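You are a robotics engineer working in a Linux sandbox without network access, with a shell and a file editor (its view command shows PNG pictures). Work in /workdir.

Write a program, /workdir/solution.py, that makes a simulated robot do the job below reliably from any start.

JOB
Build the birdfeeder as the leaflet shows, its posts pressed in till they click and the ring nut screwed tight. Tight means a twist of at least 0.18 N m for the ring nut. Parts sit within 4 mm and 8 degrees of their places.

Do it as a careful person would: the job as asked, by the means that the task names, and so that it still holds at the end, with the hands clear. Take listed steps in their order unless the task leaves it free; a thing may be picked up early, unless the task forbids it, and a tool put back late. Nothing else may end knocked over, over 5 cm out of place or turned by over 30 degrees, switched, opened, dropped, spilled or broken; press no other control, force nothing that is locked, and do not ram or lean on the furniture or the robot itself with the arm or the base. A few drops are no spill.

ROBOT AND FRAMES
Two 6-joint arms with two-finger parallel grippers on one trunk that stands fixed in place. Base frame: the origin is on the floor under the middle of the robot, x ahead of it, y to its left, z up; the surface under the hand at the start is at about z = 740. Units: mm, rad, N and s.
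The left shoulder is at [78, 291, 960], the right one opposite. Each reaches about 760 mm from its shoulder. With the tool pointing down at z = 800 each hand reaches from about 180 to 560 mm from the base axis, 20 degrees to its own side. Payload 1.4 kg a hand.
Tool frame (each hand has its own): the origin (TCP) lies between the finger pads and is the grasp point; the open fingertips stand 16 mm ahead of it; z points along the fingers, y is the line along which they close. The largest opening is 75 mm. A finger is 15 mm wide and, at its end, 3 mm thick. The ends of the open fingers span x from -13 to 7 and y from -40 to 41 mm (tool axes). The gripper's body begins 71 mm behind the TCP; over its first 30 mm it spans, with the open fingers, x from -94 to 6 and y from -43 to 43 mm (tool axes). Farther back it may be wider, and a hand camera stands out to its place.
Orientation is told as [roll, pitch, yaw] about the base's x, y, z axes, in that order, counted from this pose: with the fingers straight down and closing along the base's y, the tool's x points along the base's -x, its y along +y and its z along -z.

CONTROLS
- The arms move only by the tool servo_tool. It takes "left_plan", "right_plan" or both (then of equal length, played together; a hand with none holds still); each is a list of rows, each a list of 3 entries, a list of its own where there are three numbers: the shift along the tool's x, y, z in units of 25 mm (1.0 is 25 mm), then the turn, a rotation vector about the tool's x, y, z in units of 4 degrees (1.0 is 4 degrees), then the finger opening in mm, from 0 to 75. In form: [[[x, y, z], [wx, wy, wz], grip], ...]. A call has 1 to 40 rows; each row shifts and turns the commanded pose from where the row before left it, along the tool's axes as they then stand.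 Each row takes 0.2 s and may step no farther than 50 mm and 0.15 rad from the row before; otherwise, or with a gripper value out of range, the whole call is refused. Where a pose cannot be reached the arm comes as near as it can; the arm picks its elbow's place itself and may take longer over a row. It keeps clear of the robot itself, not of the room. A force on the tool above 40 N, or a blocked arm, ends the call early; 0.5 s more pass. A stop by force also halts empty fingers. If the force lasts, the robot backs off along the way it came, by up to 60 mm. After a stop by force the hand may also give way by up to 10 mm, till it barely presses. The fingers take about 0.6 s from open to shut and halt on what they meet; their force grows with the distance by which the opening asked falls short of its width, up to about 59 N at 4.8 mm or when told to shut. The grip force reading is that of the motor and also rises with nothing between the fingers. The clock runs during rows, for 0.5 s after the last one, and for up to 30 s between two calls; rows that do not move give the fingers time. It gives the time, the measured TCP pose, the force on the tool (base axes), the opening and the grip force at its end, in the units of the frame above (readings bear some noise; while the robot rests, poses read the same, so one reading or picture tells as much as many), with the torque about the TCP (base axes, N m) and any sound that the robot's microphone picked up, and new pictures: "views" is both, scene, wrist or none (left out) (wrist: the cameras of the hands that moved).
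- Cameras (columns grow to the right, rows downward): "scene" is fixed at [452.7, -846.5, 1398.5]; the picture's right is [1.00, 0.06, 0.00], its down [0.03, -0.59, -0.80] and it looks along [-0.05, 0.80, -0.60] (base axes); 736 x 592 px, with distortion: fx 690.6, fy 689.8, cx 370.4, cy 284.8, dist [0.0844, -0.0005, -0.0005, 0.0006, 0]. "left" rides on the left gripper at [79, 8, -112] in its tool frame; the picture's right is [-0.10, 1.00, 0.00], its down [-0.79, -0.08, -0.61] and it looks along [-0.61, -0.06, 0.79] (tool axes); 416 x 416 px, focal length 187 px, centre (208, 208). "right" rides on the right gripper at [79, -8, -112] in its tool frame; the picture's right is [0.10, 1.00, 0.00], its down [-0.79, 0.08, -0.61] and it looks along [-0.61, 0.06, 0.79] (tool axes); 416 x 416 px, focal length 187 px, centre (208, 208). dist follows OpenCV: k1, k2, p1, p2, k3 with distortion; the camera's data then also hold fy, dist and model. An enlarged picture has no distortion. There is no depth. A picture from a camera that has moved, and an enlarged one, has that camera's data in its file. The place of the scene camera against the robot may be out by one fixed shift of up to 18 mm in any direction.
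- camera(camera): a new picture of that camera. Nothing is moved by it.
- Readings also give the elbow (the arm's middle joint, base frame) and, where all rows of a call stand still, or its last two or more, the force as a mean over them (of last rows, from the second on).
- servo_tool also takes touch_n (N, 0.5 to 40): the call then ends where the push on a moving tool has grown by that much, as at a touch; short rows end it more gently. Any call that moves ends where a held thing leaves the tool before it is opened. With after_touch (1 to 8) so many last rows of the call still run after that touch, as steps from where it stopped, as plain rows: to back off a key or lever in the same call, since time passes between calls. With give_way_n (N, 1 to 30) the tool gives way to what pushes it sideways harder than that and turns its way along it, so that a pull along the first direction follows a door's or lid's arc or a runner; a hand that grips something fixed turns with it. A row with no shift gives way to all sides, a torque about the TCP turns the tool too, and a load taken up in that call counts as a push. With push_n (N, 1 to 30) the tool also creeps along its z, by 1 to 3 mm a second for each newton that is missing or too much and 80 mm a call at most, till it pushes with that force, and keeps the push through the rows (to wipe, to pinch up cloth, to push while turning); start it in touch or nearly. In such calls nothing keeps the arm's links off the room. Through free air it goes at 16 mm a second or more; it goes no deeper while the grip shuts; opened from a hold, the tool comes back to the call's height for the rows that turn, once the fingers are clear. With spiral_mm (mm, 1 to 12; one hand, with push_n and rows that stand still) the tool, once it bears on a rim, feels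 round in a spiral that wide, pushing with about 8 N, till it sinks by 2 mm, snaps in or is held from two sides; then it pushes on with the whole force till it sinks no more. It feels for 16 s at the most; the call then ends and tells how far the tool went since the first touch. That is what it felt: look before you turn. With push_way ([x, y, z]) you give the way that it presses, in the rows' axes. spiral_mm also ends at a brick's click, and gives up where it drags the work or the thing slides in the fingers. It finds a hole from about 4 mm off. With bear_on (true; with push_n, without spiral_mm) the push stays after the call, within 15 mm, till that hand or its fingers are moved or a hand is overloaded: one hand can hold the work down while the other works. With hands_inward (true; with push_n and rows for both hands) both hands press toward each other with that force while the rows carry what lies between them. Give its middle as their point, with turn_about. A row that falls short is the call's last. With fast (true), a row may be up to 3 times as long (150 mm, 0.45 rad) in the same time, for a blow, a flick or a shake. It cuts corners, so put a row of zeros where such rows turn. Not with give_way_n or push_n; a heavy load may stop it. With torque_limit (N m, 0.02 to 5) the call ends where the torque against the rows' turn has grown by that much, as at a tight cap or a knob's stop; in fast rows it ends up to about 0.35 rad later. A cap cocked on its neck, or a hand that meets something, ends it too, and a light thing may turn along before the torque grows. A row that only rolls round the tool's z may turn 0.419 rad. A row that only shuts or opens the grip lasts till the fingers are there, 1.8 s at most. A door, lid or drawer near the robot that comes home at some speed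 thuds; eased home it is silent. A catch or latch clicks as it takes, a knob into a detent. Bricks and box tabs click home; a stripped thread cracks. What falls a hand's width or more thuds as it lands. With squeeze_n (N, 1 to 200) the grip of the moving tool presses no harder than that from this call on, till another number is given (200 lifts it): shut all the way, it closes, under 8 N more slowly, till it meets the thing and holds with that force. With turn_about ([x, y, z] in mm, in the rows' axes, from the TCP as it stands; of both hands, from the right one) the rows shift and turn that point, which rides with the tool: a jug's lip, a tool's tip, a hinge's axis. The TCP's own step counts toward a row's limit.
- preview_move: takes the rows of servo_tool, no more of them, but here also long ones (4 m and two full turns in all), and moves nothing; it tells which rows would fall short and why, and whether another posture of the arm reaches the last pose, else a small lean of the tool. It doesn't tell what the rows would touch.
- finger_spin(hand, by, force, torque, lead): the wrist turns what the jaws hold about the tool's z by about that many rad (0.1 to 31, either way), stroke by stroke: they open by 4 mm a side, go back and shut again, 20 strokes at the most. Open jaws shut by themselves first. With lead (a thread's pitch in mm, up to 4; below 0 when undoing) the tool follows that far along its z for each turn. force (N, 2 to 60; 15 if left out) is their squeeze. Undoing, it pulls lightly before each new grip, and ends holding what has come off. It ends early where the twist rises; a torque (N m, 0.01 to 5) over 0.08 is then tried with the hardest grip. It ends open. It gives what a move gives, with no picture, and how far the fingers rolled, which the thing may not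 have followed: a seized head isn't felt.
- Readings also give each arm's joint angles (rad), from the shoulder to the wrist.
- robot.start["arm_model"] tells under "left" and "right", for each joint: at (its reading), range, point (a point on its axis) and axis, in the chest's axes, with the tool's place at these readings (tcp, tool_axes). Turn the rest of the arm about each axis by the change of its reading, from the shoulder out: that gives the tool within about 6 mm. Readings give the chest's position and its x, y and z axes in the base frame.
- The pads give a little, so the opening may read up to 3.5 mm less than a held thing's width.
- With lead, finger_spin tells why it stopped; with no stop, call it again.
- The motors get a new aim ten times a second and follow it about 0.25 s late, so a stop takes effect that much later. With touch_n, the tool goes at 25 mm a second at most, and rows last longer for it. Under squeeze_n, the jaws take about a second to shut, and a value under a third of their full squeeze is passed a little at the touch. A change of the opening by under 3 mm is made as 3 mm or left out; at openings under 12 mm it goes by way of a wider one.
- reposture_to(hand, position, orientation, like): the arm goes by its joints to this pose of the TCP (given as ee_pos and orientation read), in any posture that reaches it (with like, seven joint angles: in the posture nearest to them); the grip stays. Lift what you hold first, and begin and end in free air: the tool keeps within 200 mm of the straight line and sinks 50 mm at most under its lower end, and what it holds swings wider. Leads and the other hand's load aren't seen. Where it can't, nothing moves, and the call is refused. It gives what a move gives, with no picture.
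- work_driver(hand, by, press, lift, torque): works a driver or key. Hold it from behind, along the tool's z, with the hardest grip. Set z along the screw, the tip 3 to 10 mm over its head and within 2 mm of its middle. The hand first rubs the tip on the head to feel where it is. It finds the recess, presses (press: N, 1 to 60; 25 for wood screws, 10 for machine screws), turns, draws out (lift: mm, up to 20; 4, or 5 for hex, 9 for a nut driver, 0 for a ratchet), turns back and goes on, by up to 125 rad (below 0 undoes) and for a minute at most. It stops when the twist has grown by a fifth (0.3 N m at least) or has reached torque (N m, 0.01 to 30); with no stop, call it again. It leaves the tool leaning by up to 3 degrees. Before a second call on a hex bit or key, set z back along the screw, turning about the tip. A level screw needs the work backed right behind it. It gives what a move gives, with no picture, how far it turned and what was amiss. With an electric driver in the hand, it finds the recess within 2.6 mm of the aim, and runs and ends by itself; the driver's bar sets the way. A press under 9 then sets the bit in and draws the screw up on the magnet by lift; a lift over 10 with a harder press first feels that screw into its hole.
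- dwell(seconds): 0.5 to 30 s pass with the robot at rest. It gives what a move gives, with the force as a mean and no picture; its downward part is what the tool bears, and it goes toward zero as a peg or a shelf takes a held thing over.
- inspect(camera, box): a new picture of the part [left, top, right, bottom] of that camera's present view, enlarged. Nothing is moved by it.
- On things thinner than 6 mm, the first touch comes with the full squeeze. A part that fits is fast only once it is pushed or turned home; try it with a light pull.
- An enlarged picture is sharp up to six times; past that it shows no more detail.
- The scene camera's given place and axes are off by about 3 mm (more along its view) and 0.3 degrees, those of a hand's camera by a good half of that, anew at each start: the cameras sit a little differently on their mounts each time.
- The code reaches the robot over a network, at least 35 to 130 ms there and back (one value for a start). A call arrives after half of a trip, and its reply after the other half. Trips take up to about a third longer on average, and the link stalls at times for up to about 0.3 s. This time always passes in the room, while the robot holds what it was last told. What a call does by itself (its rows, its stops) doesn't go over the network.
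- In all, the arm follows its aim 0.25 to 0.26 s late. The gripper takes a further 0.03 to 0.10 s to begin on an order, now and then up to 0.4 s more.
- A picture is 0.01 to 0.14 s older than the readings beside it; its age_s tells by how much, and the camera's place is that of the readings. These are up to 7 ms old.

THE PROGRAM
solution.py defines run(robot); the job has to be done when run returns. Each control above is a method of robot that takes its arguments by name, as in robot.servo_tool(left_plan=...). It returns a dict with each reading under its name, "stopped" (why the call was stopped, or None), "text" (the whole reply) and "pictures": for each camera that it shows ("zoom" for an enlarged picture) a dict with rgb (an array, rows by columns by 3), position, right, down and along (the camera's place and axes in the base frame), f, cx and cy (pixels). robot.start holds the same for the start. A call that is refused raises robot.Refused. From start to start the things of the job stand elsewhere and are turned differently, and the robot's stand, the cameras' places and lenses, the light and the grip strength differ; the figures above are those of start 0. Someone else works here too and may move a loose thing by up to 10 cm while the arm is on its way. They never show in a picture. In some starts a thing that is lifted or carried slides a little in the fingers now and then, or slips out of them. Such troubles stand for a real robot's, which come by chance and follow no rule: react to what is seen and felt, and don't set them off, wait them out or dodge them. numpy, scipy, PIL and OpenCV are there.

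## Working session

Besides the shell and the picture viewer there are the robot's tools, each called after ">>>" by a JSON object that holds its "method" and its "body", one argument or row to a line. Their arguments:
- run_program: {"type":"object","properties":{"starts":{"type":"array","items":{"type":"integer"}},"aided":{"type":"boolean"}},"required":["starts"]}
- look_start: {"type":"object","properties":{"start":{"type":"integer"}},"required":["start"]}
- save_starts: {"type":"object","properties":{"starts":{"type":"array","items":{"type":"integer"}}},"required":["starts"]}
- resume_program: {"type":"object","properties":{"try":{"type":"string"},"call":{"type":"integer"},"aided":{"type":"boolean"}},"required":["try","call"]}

Start 0 reads:
t: 0.0
left_ee_pos: [297.2, 151.6, 1001.3]
left_orientation: [-0.002, 0.002, -0.007]
left_contact_force: [-0.4, 1.1, -0.7]
left_torque: [0.0, 0.01, 0.01]
left_width: 75.0
left_finger_force: 0.1
left_joint angles: [0.483, 0.178, 0.0, 1.546, 1.417, 1.567, 0.478]
left_elbow: [118.8, 269.1, 1220.1]
right_ee_pos: [261.1, -462.0, 959.0]
right_orientation: [-0.009, 0.002, -0.005]
right_contact_force: [0.2, 0.0, 0.3]
right_torque: [-0.01, -0.02, 0.02]
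right_width: 75.0
right_finger_force: 0.1
right_joint angles: [-0.579, 0.084, 0.0, 1.822, 1.232, 1.578, -0.576]
right_elbow: [95.0, -323.0, 1223.1]
chest position: [-0.1, 0.0, 960.1]
chest axes: [[1.0, -0.0004, 0.0], [0.0004, 1.0, 0.0], [0.0, 0.0, 1.0]]
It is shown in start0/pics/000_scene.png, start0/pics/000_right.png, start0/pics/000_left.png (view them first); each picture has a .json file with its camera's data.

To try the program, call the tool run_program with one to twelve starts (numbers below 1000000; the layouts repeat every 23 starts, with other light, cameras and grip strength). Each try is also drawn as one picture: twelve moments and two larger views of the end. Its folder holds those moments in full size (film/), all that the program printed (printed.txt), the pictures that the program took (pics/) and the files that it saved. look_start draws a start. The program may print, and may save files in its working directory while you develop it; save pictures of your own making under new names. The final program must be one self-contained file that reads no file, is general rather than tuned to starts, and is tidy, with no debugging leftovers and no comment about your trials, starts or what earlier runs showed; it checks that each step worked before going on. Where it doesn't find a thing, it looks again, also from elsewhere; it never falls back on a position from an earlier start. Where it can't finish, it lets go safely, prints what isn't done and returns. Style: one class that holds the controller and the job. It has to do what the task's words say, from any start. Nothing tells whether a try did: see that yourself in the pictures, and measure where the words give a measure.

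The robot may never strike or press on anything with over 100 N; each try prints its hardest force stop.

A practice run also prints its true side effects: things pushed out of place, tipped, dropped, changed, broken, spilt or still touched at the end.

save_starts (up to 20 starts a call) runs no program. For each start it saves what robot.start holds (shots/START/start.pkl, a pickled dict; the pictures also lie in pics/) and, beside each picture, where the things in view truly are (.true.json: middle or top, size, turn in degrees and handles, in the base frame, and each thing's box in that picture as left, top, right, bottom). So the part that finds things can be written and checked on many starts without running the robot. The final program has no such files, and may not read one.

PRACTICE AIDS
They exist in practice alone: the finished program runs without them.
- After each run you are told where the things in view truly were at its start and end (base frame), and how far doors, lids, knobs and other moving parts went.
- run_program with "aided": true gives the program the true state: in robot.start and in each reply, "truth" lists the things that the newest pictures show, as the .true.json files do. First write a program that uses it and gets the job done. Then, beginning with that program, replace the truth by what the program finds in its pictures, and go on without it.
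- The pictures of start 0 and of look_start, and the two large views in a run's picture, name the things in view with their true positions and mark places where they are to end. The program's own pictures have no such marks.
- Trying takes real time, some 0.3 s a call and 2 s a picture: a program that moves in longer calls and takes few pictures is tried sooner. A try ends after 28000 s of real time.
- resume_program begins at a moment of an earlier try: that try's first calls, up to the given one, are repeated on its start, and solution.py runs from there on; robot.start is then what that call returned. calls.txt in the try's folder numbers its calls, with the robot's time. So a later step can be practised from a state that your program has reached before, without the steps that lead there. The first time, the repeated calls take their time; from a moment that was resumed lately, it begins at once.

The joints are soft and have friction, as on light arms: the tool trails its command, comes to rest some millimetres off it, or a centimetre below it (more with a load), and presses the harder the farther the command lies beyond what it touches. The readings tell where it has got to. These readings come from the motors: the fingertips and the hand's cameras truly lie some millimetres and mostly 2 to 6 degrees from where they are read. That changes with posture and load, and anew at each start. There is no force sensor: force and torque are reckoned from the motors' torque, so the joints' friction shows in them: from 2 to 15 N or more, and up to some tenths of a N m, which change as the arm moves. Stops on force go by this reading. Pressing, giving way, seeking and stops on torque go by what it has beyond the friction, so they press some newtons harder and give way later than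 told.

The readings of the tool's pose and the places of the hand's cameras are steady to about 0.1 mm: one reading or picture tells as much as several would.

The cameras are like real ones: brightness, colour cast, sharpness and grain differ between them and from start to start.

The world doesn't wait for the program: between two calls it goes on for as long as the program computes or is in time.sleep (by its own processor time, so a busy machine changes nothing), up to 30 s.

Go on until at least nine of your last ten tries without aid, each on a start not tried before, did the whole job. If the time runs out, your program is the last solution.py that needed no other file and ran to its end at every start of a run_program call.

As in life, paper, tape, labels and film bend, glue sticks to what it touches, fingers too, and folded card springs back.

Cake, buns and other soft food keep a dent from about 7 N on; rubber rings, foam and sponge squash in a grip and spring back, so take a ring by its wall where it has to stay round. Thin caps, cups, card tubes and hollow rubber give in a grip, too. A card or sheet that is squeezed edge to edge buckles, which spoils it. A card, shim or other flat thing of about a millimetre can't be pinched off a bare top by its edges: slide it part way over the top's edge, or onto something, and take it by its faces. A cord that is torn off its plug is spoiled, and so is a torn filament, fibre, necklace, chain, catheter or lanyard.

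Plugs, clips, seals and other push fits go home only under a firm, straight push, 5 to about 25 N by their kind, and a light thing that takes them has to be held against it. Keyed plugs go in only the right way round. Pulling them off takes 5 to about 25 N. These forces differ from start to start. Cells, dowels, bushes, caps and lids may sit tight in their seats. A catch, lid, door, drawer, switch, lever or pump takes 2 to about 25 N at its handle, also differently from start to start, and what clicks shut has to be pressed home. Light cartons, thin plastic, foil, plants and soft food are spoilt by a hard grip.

```bash
cd /workdir; ls -laR . | head -50; cat start0/pics/*.json; nproc; free -g; python3 -V
```

```text
.:
total 16
drwxr-xr-x  4 agent agent 4096 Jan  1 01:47 .
drwxr-xr-x 22 root  root  4096 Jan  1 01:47 ..
drwxr-xr-x  2 agent agent 4096 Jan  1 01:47 pics
drwxr-xr-x  3 agent agent 4096 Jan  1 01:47 start0

./pics:
total 8
drwxr-xr-x 2 agent agent 4096 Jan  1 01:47 .
drwxr-xr-x 4 agent agent 4096 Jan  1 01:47 ..

./start0:
total 12
drwxr-xr-x 3 agent agent 4096 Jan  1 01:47 .
drwxr-xr-x 4 agent agent 4096 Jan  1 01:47 ..
drwxr-xr-x 2 agent agent 4096 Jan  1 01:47 pics

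./start0/pics:
total 1172
drwxr-xr-x 2 agent agent   4096 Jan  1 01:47 .
drwxr-xr-x 3 agent agent   4096 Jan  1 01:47 ..
-rw-r--r-- 1 agent agent    197 Jan  1  1970 000_left.json
-rw-r--r-- 1 agent agent 269429 Jan  1  1970 000_left.png
-rw-r--r-- 1 agent agent    197 Jan  1  1970 000_right.json
-rw-r--r-- 1 agent agent 232361 Jan  1  1970 000_right.png
-rw-r--r-- 1 agent agent    273 Jan  1  1970 000_scene.json
-rw-r--r-- 1 agent agent 674679 Jan  1  1970 000_scene.png
{"position": [219.4, 159.5, 1113.5], "right": [0.1037, 0.9946, -0.0032], "down": [0.7879, -0.0802, 0.6106], "along": [0.6069, -0.0659, -0.792], "f": 187.4, "cx": 208.0, "cy": 208.0, "age_s": 0.113}{"position": [182.5, -469.1, 1072.3], "right": [-0.0929, 0.9956, -0.0088], "down": [0.7883, 0.079, 0.6102], "along": [0.6083, 0.0497, -0.7922], "f": 187.4, "cx": 208.0, "cy": 208.0, "age_s": 0.111}{"position": [452.7, -846.5, 1398.5], "right": [0.9983, 0.0584, 0.0], "down": [0.0348, -0.595, -0.8029], "along": [-0.0469, 0.8016, -0.596], "f": 690.6, "cx": 370.4, "cy": 284.8, "fy": 689.8, "dist": [0.0844, -0.0005, -0.0005, 0.0006, 0], "model": "radial", "age_s": 0.114}2
               total        used        free      shared  buff/cache   available
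Mem:               3           0           3           0           0           3
Swap:              0           0           0
Python 3.13.15
```

View /workdir/start0/pics/000_scene.png

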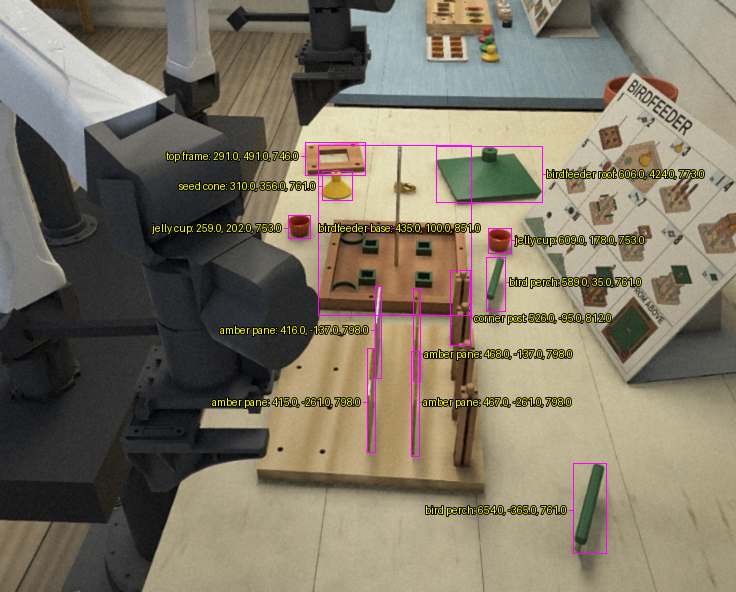

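View /workdir/start0/pics/000_right.png

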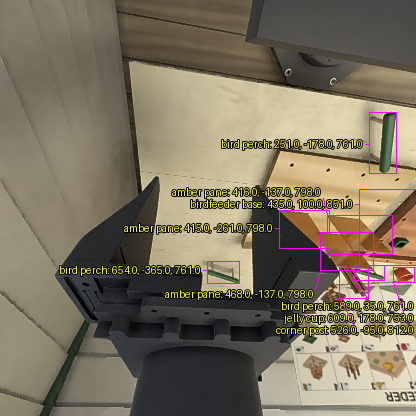

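View /workdir/start0/pics/000_left.png

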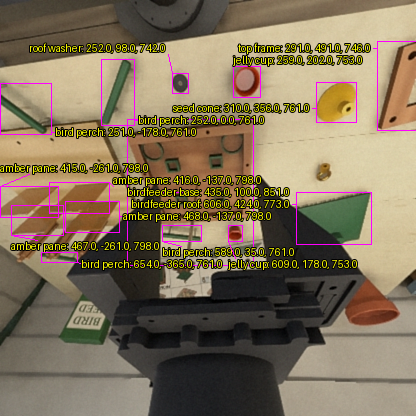

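>>> {"method": "save_starts", "body": {
  "starts": [0,1,2,3,4,5,6,7,8,9,10,11]
}}

```text
shots/0: start.pkl, pics/000_scene.true.json, pics/000_right.true.json, pics/000_left.true.json
shots/1: start.pkl, pics/000_scene.true.json, pics/000_right.true.json, pics/000_left.true.json
shots/2: start.pkl, pics/000_scene.true.json, pics/000_right.true.json, pics/000_left.true.json
shots/3: start.pkl, pics/000_scene.true.json, pics/000_right.true.json, pics/000_left.true.json
shots/4: start.pkl, pics/000_scene.true.json, pics/000_right.true.json, pics/000_left.true.json
shots/5: start.pkl, pics/000_scene.true.json, pics/000_right.true.json, pics/000_left.true.json
shots/6: start.pkl, pics/000_scene.true.json, pics/000_right.true.json, pics/000_left.true.json
shots/7: start.pkl, pics/000_scene.true.json, pics/000_right.true.json, pics/000_left.true.json
shots/8: start.pkl, pics/000_scene.true.json, pics/000_right.true.json, pics/000_left.true.json
shots/9: start.pkl, pics/000_scene.true.json, pics/000_right.true.json, pics/000_left.true.json
shots/10: start.pkl, pics/000_scene.true.json, pics/000_right.true.json, pics/000_left.true.json
shots/11: start.pkl, pics/000_scene.true.json, pics/000_right.true.json, pics/000_left.true.json
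```

>>> {"method": "look_start", "body": {
  "start": 1
}}

```text
t: 0.0
left_ee_pos: [314.8, 110.6, 959.7]
left_orientation: [-0.009, 0.0, -0.005]
left_contact_force: [-1.2, 1.0, 0.3]
left_torque: [-0.05, 0.02, -0.04]
left_width: 74.9
left_finger_force: 0.0
left_joint angles: [0.562, 0.311, 0.0, 1.545, 1.281, 1.564, 0.557]
left_elbow: [145.1, 246.1, 1210.9]
right_ee_pos: [251.1, -479.0, 959.1]
right_orientation: [-0.009, 0.002, -0.005]
right_contact_force: [-0.1, 0.3, -0.7]
right_torque: [0.01, 0.01, -0.03]
right_width: 74.9
right_finger_force: 0.2
right_joint angles: [-0.646, 0.089, 0.0, 1.815, 1.234, 1.578, -0.641]
right_elbow: [95.0, -325.9, 1223.0]
chest position: [0.0, -0.1, 960.1]
chest axes: [[1.0, -0.0004, 0.0], [0.0004, 1.0, 0.0], [0.0, 0.0, 1.0]]
pictures: runs/002_start1/pics/000_scene.png, runs/002_start1/pics/000_right.png, runs/002_start1/pics/000_left.png
```

```bash
cd /workdir; python3 -c "
import json
for c in ['scene','left','right']:
    d=json.load(open(f'shots/0/pics/000_{c}.true.json'))
    print(c, type(d))
    for x in (d if isinstance(d,list) else d.items()): print('  ',x)
import pickle
s=pickle.load(open('shots/0/start.pkl','rb'))
for k,v in s.items():
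    if k!='pictures': print(k,':',v)
print({k:{a:(b if a!='rgb' else b.shape) for a,b in v.items()} for k,v in s['pictures'].items()})
"
```

```text
scene <class 'dict'>
   ('time_s', 0.0)
   ('things', [{'name': 'birdfeeder base', 'centre': [435.0, 100.0, 851.0], 'size': [230.0, 230.0, 222.0], 'yaw': -90.0, 'tilt': 0, 'foot_top_z': [740.0, 962.0], 'box': [318, 145, 471, 315]}, {'name': 'seed cone', 'centre': [310.0, 356.0, 761.0], 'size': [60.0, 57.0, 42.0], 'yaw': 91.0, 'tilt': 0, 'foot_top_z': [740.0, 782.0], 'box': [322, 171, 352, 200]}, {'name': 'amber pane', 'centre': [468.0, -137.0, 798.0], 'size': [79.0, 3.0, 108.0], 'yaw': -91.0, 'tilt': 0, 'foot_top_z': [744.0, 852.0], 'box': [413, 288, 420, 381]}, {'name': 'bird perch', 'centre': [251.0, -178.0, 761.0], 'size': [104.0, 12.0, 43.0], 'yaw': -146.0, 'tilt': 0, 'foot_top_z': [740.0, 783.0]}, {'name': 'amber pane', 'centre': [467.0, -261.0, 798.0], 'size': [79.0, 3.0, 108.0], 'yaw': -91.0, 'tilt': 0, 'foot_top_z': [744.0, 852.0], 'box': [411, 351, 419, 456]}, {'name': 'bird perch', 'centre': [589.0, 35.0, 761.0], 'size': [104.0, 12.0, 43.0], 'yaw': -104.0, 'tilt': 0, 'foot_top_z': [740.0, 783.0], 'box': [486, 257, 505, 311]}, {'name': 'amber pane', 'centre': [416.0, -137.0, 798.0], 'size': [79.0, 3.0, 108.0], 'yaw': -91.0, 'tilt': 0, 'foot_top_z': [744.0, 852.0], 'box': [375, 286, 381, 378]}, {'name': 'bird perch', 'centre': [252.0, 0.0, 761.0], 'size': [104.0, 12.0, 43.0], 'yaw': -43.0, 'tilt': 0, 'foot_top_z': [740.0, 783.0]}, {'name': 'amber pane', 'centre': [415.0, -261.0, 798.0], 'size': [79.0, 3.0, 108.0], 'yaw': -91.0, 'tilt': 0, 'foot_top_z': [744.0, 852.0], 'box': [367, 348, 375, 452]}, {'name': 'bird perch', 'centre': [654.0, -365.0, 761.0], 'size': [104.0, 12.0, 43.0], 'yaw': -112.0, 'tilt': 0, 'foot_top_z':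 [740.0, 783.0], 'box': [573, 463, 606, 553]}, {'name': 'jelly cup', 'centre': [609.0, 178.0, 753.0], 'size': [40.0, 38.0, 26.0], 'yaw': 144.0, 'tilt': 0, 'foot_top_z': [740.0, 766.0], 'box': [488, 228, 511, 253]}, {'name': 'jelly cup', 'centre': [259.0, 202.0, 753.0], 'size': [40.0, 38.0, 26.0], 'yaw': -123.0, 'tilt': 0, 'foot_top_z': [740.0, 766.0], 'box': [288, 215, 310, 238]}, {'name': 'top frame', 'centre': [291.0, 491.0, 746.0], 'size': [118.0, 118.0, 12.0], 'yaw': -169.0, 'tilt': 0, 'foot_top_z': [740.0, 752.0], 'box': [305, 142, 365, 175]}, {'name': 'birdfeeder roof', 'centre': [606.0, 424.0, 773.0], 'size': [170.0, 170.0, 66.0], 'yaw': -77.0, 'tilt': 0, 'foot_top_z': [740.0, 806.0], 'box': [436, 146, 542, 202]}, {'name': 'roof washer', 'centre': [252.0, 98.0, 742.0], 'size': [26.0, 25.0, 5.0], 'yaw': 177.0, 'tilt': 0, 'foot_top_z': [740.0, 745.0]}, {'name': 'corner post', 'centre': [526.0, -95.0, 812.0], 'size': [18.0, 18.0, 136.0], 'yaw': -91.0, 'tilt': 0, 'foot_top_z': [744.0, 880.0], 'box': [450, 270, 470, 345]}])
left <class 'dict'>
   ('time_s', 0.0)
   ('things', [{'name': 'birdfeeder base', 'centre': [435.0, 100.0, 851.0], 'size': [230.0, 230.0, 222.0], 'yaw': -90.0, 'tilt': 0, 'foot_top_z': [740.0, 962.0], 'box': [127, 119, 253, 265]}, {'name': 'seed cone', 'centre': [310.0, 356.0, 761.0], 'size': [60.0, 57.0, 42.0], 'yaw': 91.0, 'tilt': 0, 'foot_top_z': [740.0, 782.0], 'box': [316, 82, 356, 122]}, {'name': 'amber pane', 'centre': [468.0, -137.0, 798.0], 'size': [79.0, 3.0, 108.0], 'yaw': -91.0, 'tilt': 0, 'foot_top_z': [744.0, 852.0], 'box': [65, 201, 119, 232]}, {'name': 'bird perch', 'centre': [251.0, -178.0, 761.0], 'size': [104.0, 12.0, 43.0], 'yaw': -146.0, 'tilt': 0, 'foot_top_z': [740.0, 783.0], 'box': [0, 83, 51, 134]}, {'name': 'amber pane', 'centre':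 [467.0, -261.0, 798.0], 'size': [79.0, 3.0, 108.0], 'yaw': -91.0, 'tilt': 0, 'foot_top_z': [744.0, 852.0], 'box': [11, 205, 63, 235]}, {'name': 'bird perch', 'centre': [589.0, 35.0, 761.0], 'size': [104.0, 12.0, 43.0], 'yaw': -104.0, 'tilt': 0, 'foot_top_z': [740.0, 783.0], 'box': [162, 225, 201, 241]}, {'name': 'amber pane', 'centre': [416.0, -137.0, 798.0], 'size': [79.0, 3.0, 108.0], 'yaw': -91.0, 'tilt': 0, 'foot_top_z': [744.0, 852.0], 'box': [49, 182, 109, 213]}, {'name': 'bird perch', 'centre': [252.0, 0.0, 761.0], 'size': [104.0, 12.0, 43.0], 'yaw': -43.0, 'tilt': 0, 'foot_top_z': [740.0, 783.0], 'box': [101, 59, 134, 125]}, {'name': 'amber pane', 'centre': [415.0, -261.0, 798.0], 'size': [79.0, 3.0, 108.0], 'yaw': -91.0, 'tilt': 0, 'foot_top_z': [744.0, 852.0], 'box': [0, 186, 58, 217]}, {'name': 'bird perch', 'centre': [654.0, -365.0, 761.0], 'size': [104.0, 12.0, 43.0], 'yaw': -112.0, 'tilt': 0, 'foot_top_z': [740.0, 783.0], 'box': [41, 252, 77, 262]}, {'name': 'jelly cup', 'centre': [609.0, 178.0, 753.0], 'size': [40.0, 38.0, 26.0], 'yaw': 144.0, 'tilt': 0, 'foot_top_z': [740.0, 766.0], 'box': [228, 225, 242, 241]}, {'name': 'jelly cup', 'centre': [259.0, 202.0, 753.0], 'size': [40.0, 38.0, 26.0], 'yaw': -123.0, 'tilt': 0, 'foot_top_z': [740.0, 766.0], 'box': [233, 66, 260, 97]}, {'name': 'top frame', 'centre': [291.0, 491.0, 746.0], 'size': [118.0, 118.0, 12.0], 'yaw': -169.0, 'tilt': 0, 'foot_top_z': [740.0, 752.0], 'box': [377, 41, 416, 130]}, {'name': 'birdfeeder roof', 'centre': [606.0, 424.0, 773.0], 'size': [170.0, 170.0, 66.0], 'yaw': -77.0, 'tilt': 0, 'foot_top_z': [740.0, 806.0], 'box': [296, 192, 371, 244]}, {'name': 'roof washer', 'centre': [252.0, 98.0, 742.0], 'size': [26.0, 25.0, 5.0], 'yaw': 177.0, 'tilt': 0, 'foot_top_z': [740.0, 745.0], 'box':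 [172, 73, 188, 93]}, {'name': 'corner post', 'centre': [526.0, -95.0, 812.0], 'size': [18.0, 18.0, 136.0], 'yaw': -91.0, 'tilt': 0, 'foot_top_z': [744.0, 880.0]}])
right <class 'dict'>
   ('time_s', 0.0)
   ('things', [{'name': 'birdfeeder base', 'centre': [435.0, 100.0, 851.0], 'size': [230.0, 230.0, 222.0], 'yaw': -90.0, 'tilt': 0, 'foot_top_z': [740.0, 962.0], 'box': [359, 189, 416, 265]}, {'name': 'seed cone', 'centre': [310.0, 356.0, 761.0], 'size': [60.0, 57.0, 42.0], 'yaw': 91.0, 'tilt': 0, 'foot_top_z': [740.0, 782.0]}, {'name': 'amber pane', 'centre': [468.0, -137.0, 798.0], 'size': [79.0, 3.0, 108.0], 'yaw': -91.0, 'tilt': 0, 'foot_top_z': [744.0, 852.0], 'box': [320, 232, 373, 270]}, {'name': 'bird perch', 'centre': [251.0, -178.0, 761.0], 'size': [104.0, 12.0, 43.0], 'yaw': -146.0, 'tilt': 0, 'foot_top_z': [740.0, 783.0], 'box': [369, 112, 396, 173]}, {'name': 'amber pane', 'centre': [467.0, -261.0, 798.0], 'size': [79.0, 3.0, 108.0], 'yaw': -91.0, 'tilt': 0, 'foot_top_z': [744.0, 852.0]}, {'name': 'bird perch', 'centre': [589.0, 35.0, 761.0], 'size': [104.0, 12.0, 43.0], 'yaw': -104.0, 'tilt': 0, 'foot_top_z': [740.0, 783.0], 'box': [354, 265, 384, 280]}, {'name': 'amber pane', 'centre': [416.0, -137.0, 798.0], 'size': [79.0, 3.0, 108.0], 'yaw': -91.0, 'tilt': 0, 'foot_top_z': [744.0, 852.0], 'box': [327, 215, 392, 254]}, {'name': 'bird perch', 'centre': [252.0, 0.0, 761.0], 'size': [104.0, 12.0, 43.0], 'yaw': -43.0, 'tilt': 0, 'foot_top_z': [740.0, 783.0]}, {'name': 'amber pane', 'centre': [415.0, -261.0, 798.0], 'size': [79.0, 3.0, 108.0], 'yaw': -91.0, 'tilt': 0, 'foot_top_z': [744.0, 852.0], 'box': [279, 210, 329, 248]}, {'name': 'bird perch', 'centre': [654.0, -365.0, 761.0], 'size': [104.0, 12.0, 43.0], 'yaw': -112.0, 'tilt': 0, 'foot_top_z': [740.0,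 783.0], 'box': [207, 261, 239, 283]}, {'name': 'jelly cup', 'centre': [609.0, 178.0, 753.0], 'size': [40.0, 38.0, 26.0], 'yaw': 144.0, 'tilt': 0, 'foot_top_z': [740.0, 766.0], 'box': [393, 267, 414, 282]}, {'name': 'jelly cup', 'centre': [259.0, 202.0, 753.0], 'size': [40.0, 38.0, 26.0], 'yaw': -123.0, 'tilt': 0, 'foot_top_z': [740.0, 766.0]}, {'name': 'top frame', 'centre': [291.0, 491.0, 746.0], 'size': [118.0, 118.0, 12.0], 'yaw': -169.0, 'tilt': 0, 'foot_top_z': [740.0, 752.0]}, {'name': 'birdfeeder roof', 'centre': [606.0, 424.0, 773.0], 'size': [170.0, 170.0, 66.0], 'yaw': -77.0, 'tilt': 0, 'foot_top_z': [740.0, 806.0]}, {'name': 'roof washer', 'centre': [252.0, 98.0, 742.0], 'size': [26.0, 25.0, 5.0], 'yaw': 177.0, 'tilt': 0, 'foot_top_z': [740.0, 745.0]}, {'name': 'corner post', 'centre': [526.0, -95.0, 812.0], 'size': [18.0, 18.0, 136.0], 'yaw': -91.0, 'tilt': 0, 'foot_top_z': [744.0, 880.0], 'box': [339, 267, 368, 298]}])
stopped : None
text : t: 0.0
left_ee_pos: [297.2, 151.6, 1001.3]
left_orientation: [-0.002, 0.002, -0.007]
left_contact_force: [-0.4, 1.1, -0.7]
left_torque: [0.0, 0.01, 0.01]
left_width: 75.0
left_finger_force: 0.1
left_joint angles: [0.483, 0.178, 0.0, 1.546, 1.417, 1.567, 0.478]
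left_elbow: [118.8, 269.1, 1220.1]
right_ee_pos: [261.1, -462.0, 959.0]
right_orientation: [-0.009, 0.002, -0.005]
right_contact_force: [0.2, 0.0, 0.3]
right_torque: [-0.01, -0.02, 0.02]
right_width: 75.0
right_finger_force: 0.1
right_joint angles: [-0.579, 0.084, 0.0, 1.822, 1.232, 1.578, -0.576]
right_elbow: [95.0, -323.0, 1223.1]
chest position: [-0.1, 0.0, 960.1]
chest axes: [[1.0, -0.0004, 0.0], [0.0004, 1.0, 0.0], [0.0, 0.0, 1.0]]
t : 0.0
left_ee_pos : [297.2, 151.6, 1001.3]
left_orientation : [-0.002, 0.002, -0.007]
left_contact_force : [-0.4, 1.1, -0.7]
left_torque : [0.0, 0.01, 0.01]
left_width : 75.0
left_finger_force : 0.1
left_joint angles : [0.483, 0.178, 0.0, 1.546, 1.417, 1.567, 0.478]
left_elbow : [118.8, 269.1, 1220.1]
right_ee_pos : [261.1, -462.0, 959.0]
right_orientation : [-0.009, 0.002, -0.005]
right_contact_force : [0.2, 0.0, 0.3]
right_torque : [-0.01, -0.02, 0.02]
right_width : 75.0
right_finger_force : 0.1
right_joint angles : [-0.579, 0.084, 0.0, 1.822, 1.232, 1.578, -0.576]
right_elbow : [95.0, -323.0, 1223.1]
chest position : [-0.1, 0.0, 960.1]
chest axes : [[1.0, -0.0004, 0.0], [0.0004, 1.0, 0.0], [0.0, 0.0, 1.0]]
arm_model : {'left': {'at': [0.48415, 0.1782, 0.0, 1.54671, 1.41738, 1.56765, 0.47839], 'range': [[-2.58309, 3.01942], [-1.53589, 2.05949], [0.0, 0.0], [0.03491, 3.05433], [-1.53589, 1.53589], [0.03491, 3.10669], [-2.05949, 2.05949]], 'point': [[60.0, 300.0, -40.9], [77.7, 290.7, 0.0], [77.7, 290.7, 0.0], [119.1, 268.9, 259.8], [341.5, 151.9, 281.5], [376.5, 133.6, 207.5], [341.4, 151.9, 172.2]], 'axis': [[0.0, 0.0, -1.0], [0.4655, 0.8851, 0.0], [0.0, 0.0, 0.0], [0.4655, 0.8851, 0.0], [0.4655, 0.8851, 0.0], [0.8851, -0.4655, -0.0007], [0.0021, 0.0024, 1.0]], 'slides': [False, False, False, False, False, False, False], 'tcp': [297.1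, 151.8, 41.3], 'tool_axes': [[-1.0, 0.0058, 0.0021], [0.0058, 1.0, -0.0025], [-0.0021, -0.0024, -1.0]]}, 'right': {'at': [-0.57962, 0.0836, 0.0, 1.8223, 1.2322, 1.57865, -0.57561], 'range': [[-2.58309, 3.01942], [-1.53589, 2.05949], [0.0, 0.0], [0.03491, 3.05433], [-1.53589, 1.53589], [0.03491, 3.10669], [-2.05949, 2.05949]], 'point': [[60.0, -300.0, -40.9], [76.7, -310.9, 0.0], [76.7, -310.9, 0.0], [95.2, -323.0, 263.1], [305.3, -460.5, 239.2], [338.5, -482.3, 165.3], [305.4, -461.0, 129.9]], 'axis': [[0.0, 0.0, 1.0], [0.5477, 0.8367, 0.0], [0.0, 0.0, 0.0], [0.5477, 0.8367, 0.0], [0.5477, 0.8367, 0.0], [-0.8367, 0.5477, -0.0035], [-0.0013, -0.0085, -1.0]], 'slides': [False, False, False, False, False, False, False], 'tcp': [261.3, -461.9, -1.1], 'tool_axes': [[-1.0, 0.004, 0.0013], [0.004, 1.0, -0.0085], [-0.0013, -0.0085, -1.0]]}}
{'scene': {'position': array([ 452.7, -846.5, 1398.5]), 'right': array([0.9983, 0.0584, 0.    ]), 'down': array([ 0.0348, -0.595 , -0.8029]), 'along': array([-0.0469,  0.8016, -0.596 ]), 'f': 690.6, 'cx': 370.4, 'cy': 284.8, 'fy': 689.8, 'dist': array([ 0.0844, -0.0005, -0.0005,  0.0006,  0.    ]), 'model': 'radial', 'age_s': 0.114, 'rgb': (592, 736, 3)}, 'right': {'position': array([ 182.5, -469.1, 1072.3]), 'right': array([-0.0929,  0.9956, -0.0088]), 'down': array([0.7883, 0.079 , 0.6102]), 'along': array([ 0.6083,  0.0497, -0.7922]), 'f': 187.4, 'cx': 208.0, 'cy': 208.0, 'age_s': 0.111, 'rgb': (416, 416, 3)}, 'left': {'position': array([ 219.4,  159.5, 1113.5]), 'right': array([ 0.1037,  0.9946, -0.0032]), 'down': array([ 0.7879, -0.0802,  0.6106]), 'along': array([ 0.6069, -0.0659, -0.792 ]), 'f': 187.4, 'cx': 208.0, 'cy': 208.0, 'age_s': 0.113, 'rgb': (416, 416, 3)}}
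```

View /workdir/runs/002_start1/pics/000_scene.png

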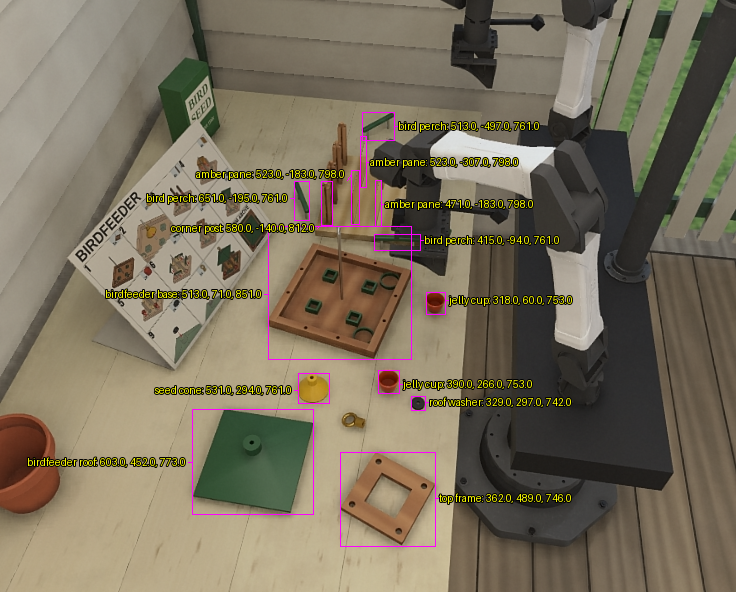

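```bash
cd /workdir; python3 -c "
import pickle, numpy as np
from PIL import Image
ims=[]
for i in range(12):
    s=pickle.load(open(f'shots/{i}/start.pkl','rb'))
    p=s['pictures']['scene']
    print(i,p['position'],p['along'],p['f'],p['rgb'].shape,p.get('dist'),s['left_ee_pos'],s['right_ee_pos'],s['chest position'], s['pictures']['left']['f'])
    ims.append(p['rgb'])
for k in range(3):
    a=np.vstack([np.hstack(ims[4*k:4*k+2]),np.hstack(ims[4*k+2:4*k+4])])
    Image.fromarray(a).save(f'pics/m{k}.png')
"
cat > solution.py <<'E'
import numpy as np
from PIL import Image
def run(robot):
    for i,b in enumerate([[66,120,186,240],[150,120,270,240],[66,200,186,320],[150,200,270,320],[110,250,230,370],[60,115,280,370],[260,220,420,365],[300,110,420,240],[190,400,320,520],[330,440,450,550],[290,360,440,440]]):
        r=robot.inspect(camera='scene',box=b)
        z=r['pictures']['zoom']
        print({k:(v if k!='rgb' else v.shape) for k,v in z.items()})
        print(r['text'])
E
```

```text
0 [ 452.7 -846.5 1398.5] [-0.0469  0.8016 -0.596 ] 690.6 (592, 736, 3) [ 0.0844 -0.0005 -0.0005  0.0006  0.    ] [297.2, 151.6, 1001.3] [261.1, -462.0, 959.0] [-0.1, 0.0, 960.1] 187.4
1 [ 323.3 1019.3 1912.7] [ 0.0906 -0.6364 -0.766 ] 723.2 (592, 736, 3) [ 0.0844 -0.0005 -0.0005  0.0006  0.    ] [314.8, 110.6, 959.7] [251.1, -479.0, 959.1] [0.0, -0.1, 960.1] 187.4
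2 [ 224.4 -643.4 1654.5] [ 0.1461  0.6022 -0.7848] 668.9 (592, 736, 3) [ 0.0844 -0.0005 -0.0005  0.0006  0.    ] [304.5, 137.5, 960.7] [274.4, -447.5, 959.5] [0.1, 0.2, 959.9] 187.4
3 [7.0000e-01 9.0490e+02 1.2551e+03] [ 0.4838 -0.7669 -0.4216] 637.8 (592, 736, 3) [ 0.0844 -0.0005 -0.0005  0.0006  0.    ] [269.0, 47.0, 992.0] [359.8, -291.1, 960.7] [-0.1, 0.1, 960.0] 187.4
4 [-135.7 -361.8 1722.6] [ 0.5017  0.3502 -0.791 ] 796.1 (592, 736, 3) [ 0.0844 -0.0005 -0.0005  0.0006  0.    ] [365.7, 240.4, 960.4] [277.6, -435.2, 959.3] [-0.1, -0.1, 960.1] 187.4
5 [ 254.1 -600.4 1702.8] [ 0.1922  0.5388 -0.8202] 691.4 (592, 736, 3) [ 0.0844 -0.0005 -0.0005  0.0006  0.    ] [321.4, 89.2, 960.9] [246.8, -477.8, 959.8] [0.0, -0.0, 960.0] 187.4
6 [-247.8 -607.7 2017.9] [ 0.4512  0.3473 -0.8221] 810.6 (592, 736, 3) [ 0.0844 -0.0005 -0.0005  0.0006  0.    ] [323.0, 90.7, 960.9] [337.3, -205.0, 984.9] [0.0, -0.1, 960.0] 187.4
7 [ 164.4  812.9 1459. ] [ 0.2778 -0.6933 -0.6649] 668.9 (592, 736, 3) [ 0.0844 -0.0005 -0.0005  0.0006  0.    ] [269.5, 51.3, 999.0] [300.0, -257.1, 1013.1] [0.1, 0.1, 960.1] 187.4
8 [ 154.4 1125.6 1686.8] [ 0.1943 -0.766  -0.6128] 810.6 (592, 736, 3) [ 0.0844 -0.0005 -0.0005  0.0006  0.    ] [270.7, 40.9, 959.5] [332.0, -214.2, 984.3] [0.0, 0.1, 959.9] 187.4
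9 [ 380.1  828.5 1389.4] [-0.0127 -0.8113 -0.5846] 598.7 (592, 736, 3) [ 0.0844 -0.0005 -0.0005  0.0006  0.    ] [273.2, 24.7, 960.5] [193.2, -522.2, 960.6] [0.1, -0.1, 960.1] 187.4
10 [  32.5  979.9 1187.9] [ 0.5121 -0.774  -0.3724] 678.7 (592, 736, 3) [ 0.0844 -0.0005 -0.0005  0.0006  0.    ] [313.4, 119.1, 960.2] [246.7, -479.2, 981.7] [-0.0, 0.1, 959.8] 187.4
11 [ 236.8  957.6 1171. ] [ 0.1519 -0.919  -0.3638] 598.7 (592, 736, 3) [ 0.0844 -0.0005 -0.0005  0.0006  0.    ] [269.2, 54.4, 959.5] [317.8, -235.3, 1023.6] [-0.1, 0.2, 960.1] 187.4
```

>>> {"method": "run_program", "body": {
  "starts": [1]
}}

```text
start 1: the program ran to its end; ended at 1 s after 11 calls; force stops 0; side effects: none; picture: runs/003_start1/film.png
truly, at the start (base frame, mm): birdfeeder base middle [513.0, 71.0, 851.0], turned -102.0 degrees; seed cone middle [531.0, 294.0, 761.0], turned -78.0 degrees; amber pane middle [523.0, -183.0, 798.0], turned -90.0 degrees; bird perch middle [415.0, -94.0, 761.0], turned -174.0 degrees; amber pane middle [523.0, -307.0, 798.0], turned -90.0 degrees; bird perch middle [513.0, -497.0, 761.0], turned 49.0 degrees; amber pane middle [471.0, -183.0, 798.0], turned -90.0 degrees; bird perch middle [651.0, -195.0, 761.0], turned 116.0 degrees; amber pane middle [471.0, -307.0, 798.0], turned -90.0 degrees; bird perch middle [315.0, -86.0, 761.0], turned -103.0 degrees; jelly cup middle [318.0, 60.0, 753.0], turned 82.0 degrees; jelly cup middle [390.0, 266.0, 753.0], turned 48.0 degrees; top frame middle [362.0, 489.0, 746.0], turned -22.0 degrees; birdfeeder roof middle [603.0, 452.0, 773.0], turned 88.0 degrees; roof washer middle [329.0, 297.0, 742.0], turned 50.0 degrees; corner post middle [580.0, -140.0, 812.0], turned -90.0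 degrees
truly, at the end (base frame, mm): birdfeeder base middle [513.0, 71.0, 851.0], turned -102.0 degrees; seed cone middle [531.0, 294.0, 761.0], turned -78.0 degrees; amber pane middle [523.0, -183.0, 798.0], turned -90.0 degrees; bird perch middle [415.0, -94.0, 761.0], turned -174.0 degrees; amber pane middle [523.0, -307.0, 798.0], turned -90.0 degrees; bird perch middle [513.0, -497.0, 761.0], turned 49.0 degrees; amber pane middle [471.0, -183.0, 798.0], turned -90.0 degrees; bird perch middle [651.0, -195.0, 761.0], turned 116.0 degrees; amber pane middle [471.0, -307.0, 798.0], turned -90.0 degrees; bird perch middle [315.0, -86.0, 761.0], turned -103.0 degrees; jelly cup middle [318.0, 60.0, 753.0], turned 82.0 degrees; jelly cup middle [390.0, 266.0, 753.0], turned 48.0 degrees; top frame middle [362.0, 489.0, 746.0], turned -22.0 degrees; birdfeeder roof middle [603.0, 452.0, 773.0], turned 88.0 degrees; roof washer middle [329.0, 297.0, 742.0], turned 50.0 degrees; corner post middle [580.0, -140.0, 812.0], turned -90.0 degrees
y': 415.7, 'age_s': 0.091, 'rgb': (589, 736, 3)}
4.93 times; it has an f, cx and cy of its own
{'position': array([ 323.3, 1019.3, 1912.7]), 'right': array([-0.99 , -0.141,  0.   ]), 'down': array([-0.108 ,  0.7584, -0.6428]), 'along': array([ 0.0906, -0.6364, -0.766 ]), 'f': 3555.2, 'cx': 1151.9, 'cy': 415.8, 'age_s': 0.115, 'rgb': (589, 736, 3)}
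4.92 times; it has an f, cx and cy of its own
{'position': array([ 323.3, 1019.3, 1912.7]), 'right': array([-0.99 , -0.141,  0.   ]), 'down': array([-0.108 ,  0.7584, -0.6428]), 'along': array([ 0.0906, -0.6364, -0.766 ]), 'f': 3557.6, 'cx': 1345.9, 'cy': 170.9, 'age_s': 0.081, 'rgb': (589, 736, 3)}
4.92 times; it has an f, cx and cy of its own
{'position': array([ 323.3, 1019.3, 1912.7]), 'right': array([-0.99 , -0.141,  0.   ]), 'down': array([-0.108 ,  0.7584, -0.6428]), 'along': array([ 0.0906, -0.6364, -0.766 ]), 'f': 1675.9, 'cx': 826.5, 'cy': 391.5, 'age_s': 0.115, 'rgb': (589, 736, 3)}
2.32 times; it has an f, cx and cy of its own
{'position': array([ 323.3, 1019.3, 1912.7]), 'right': array([-0.99 , -0.141,  0.   ]), 'down': array([-0.108 ,  0.7584, -0.6428]), 'along': array([ 0.0906, -0.6364, -0.766 ]), 'f': 2936.0, 'cx': 490.9, 'cy': 262.9, 'age_s': 0.081, 'rgb': (589, 736, 3)}
4.06 times; it has an f, cx and cy of its own
{'position': array([ 323.3, 1019.3, 1912.7]), 'right': array([-0.99 , -0.141,  0.   ]), 'down': array([-0.108 ,  0.7584, -0.6428]), 'along': array([ 0.0906, -0.6364, -0.766 ]), 'f': 3294.1, 'cx': 415.3, 'cy': 792.9, 'age_s': 0.115, 'rgb': (589, 736, 3)}
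4.55 times; it has an f, cx and cy of its own
{'position': array([ 323.3, 1019.3, 1912.7]), 'right': array([-0.99 , -0.141,  0.   ]), 'down': array([-0.108 ,  0.7584, -0.6428]), 'along': array([ 0.0906, -0.6364, -0.766 ]), 'f': 3582.3, 'cx': 935.7, 'cy': -567.6, 'age_s': 0.081, 'rgb': (589, 736, 3)}
4.95 times; it has an f, cx and cy of its own
{'position': array([ 323.3, 1019.3, 1912.7]), 'right': array([-0.99 , -0.141,  0.   ]), 'down': array([-0.108 ,  0.7584, -0.6428]), 'along': array([ 0.0906, -0.6364, -0.766 ]), 'f': 3940.8, 'cx': 262.0, 'cy': -842.6, 'age_s': 0.115, 'rgb': (589, 736, 3)}
5.45 times; it has an f, cx and cy of its own
{'position': array([ 323.3, 1019.3, 1912.7]), 'right': array([-0.99 , -0.141,  0.   ]), 'down': array([-0.108 ,  0.7584, -0.6428]), 'along': array([ 0.0906, -0.6364, -0.766 ]), 'f': 3554.6, 'cx': 394.3, 'cy': -271.1, 'age_s': 0.082, 'rgb': (589, 736, 3)}
4.92 times; it has an f, cx and cy of its own
```

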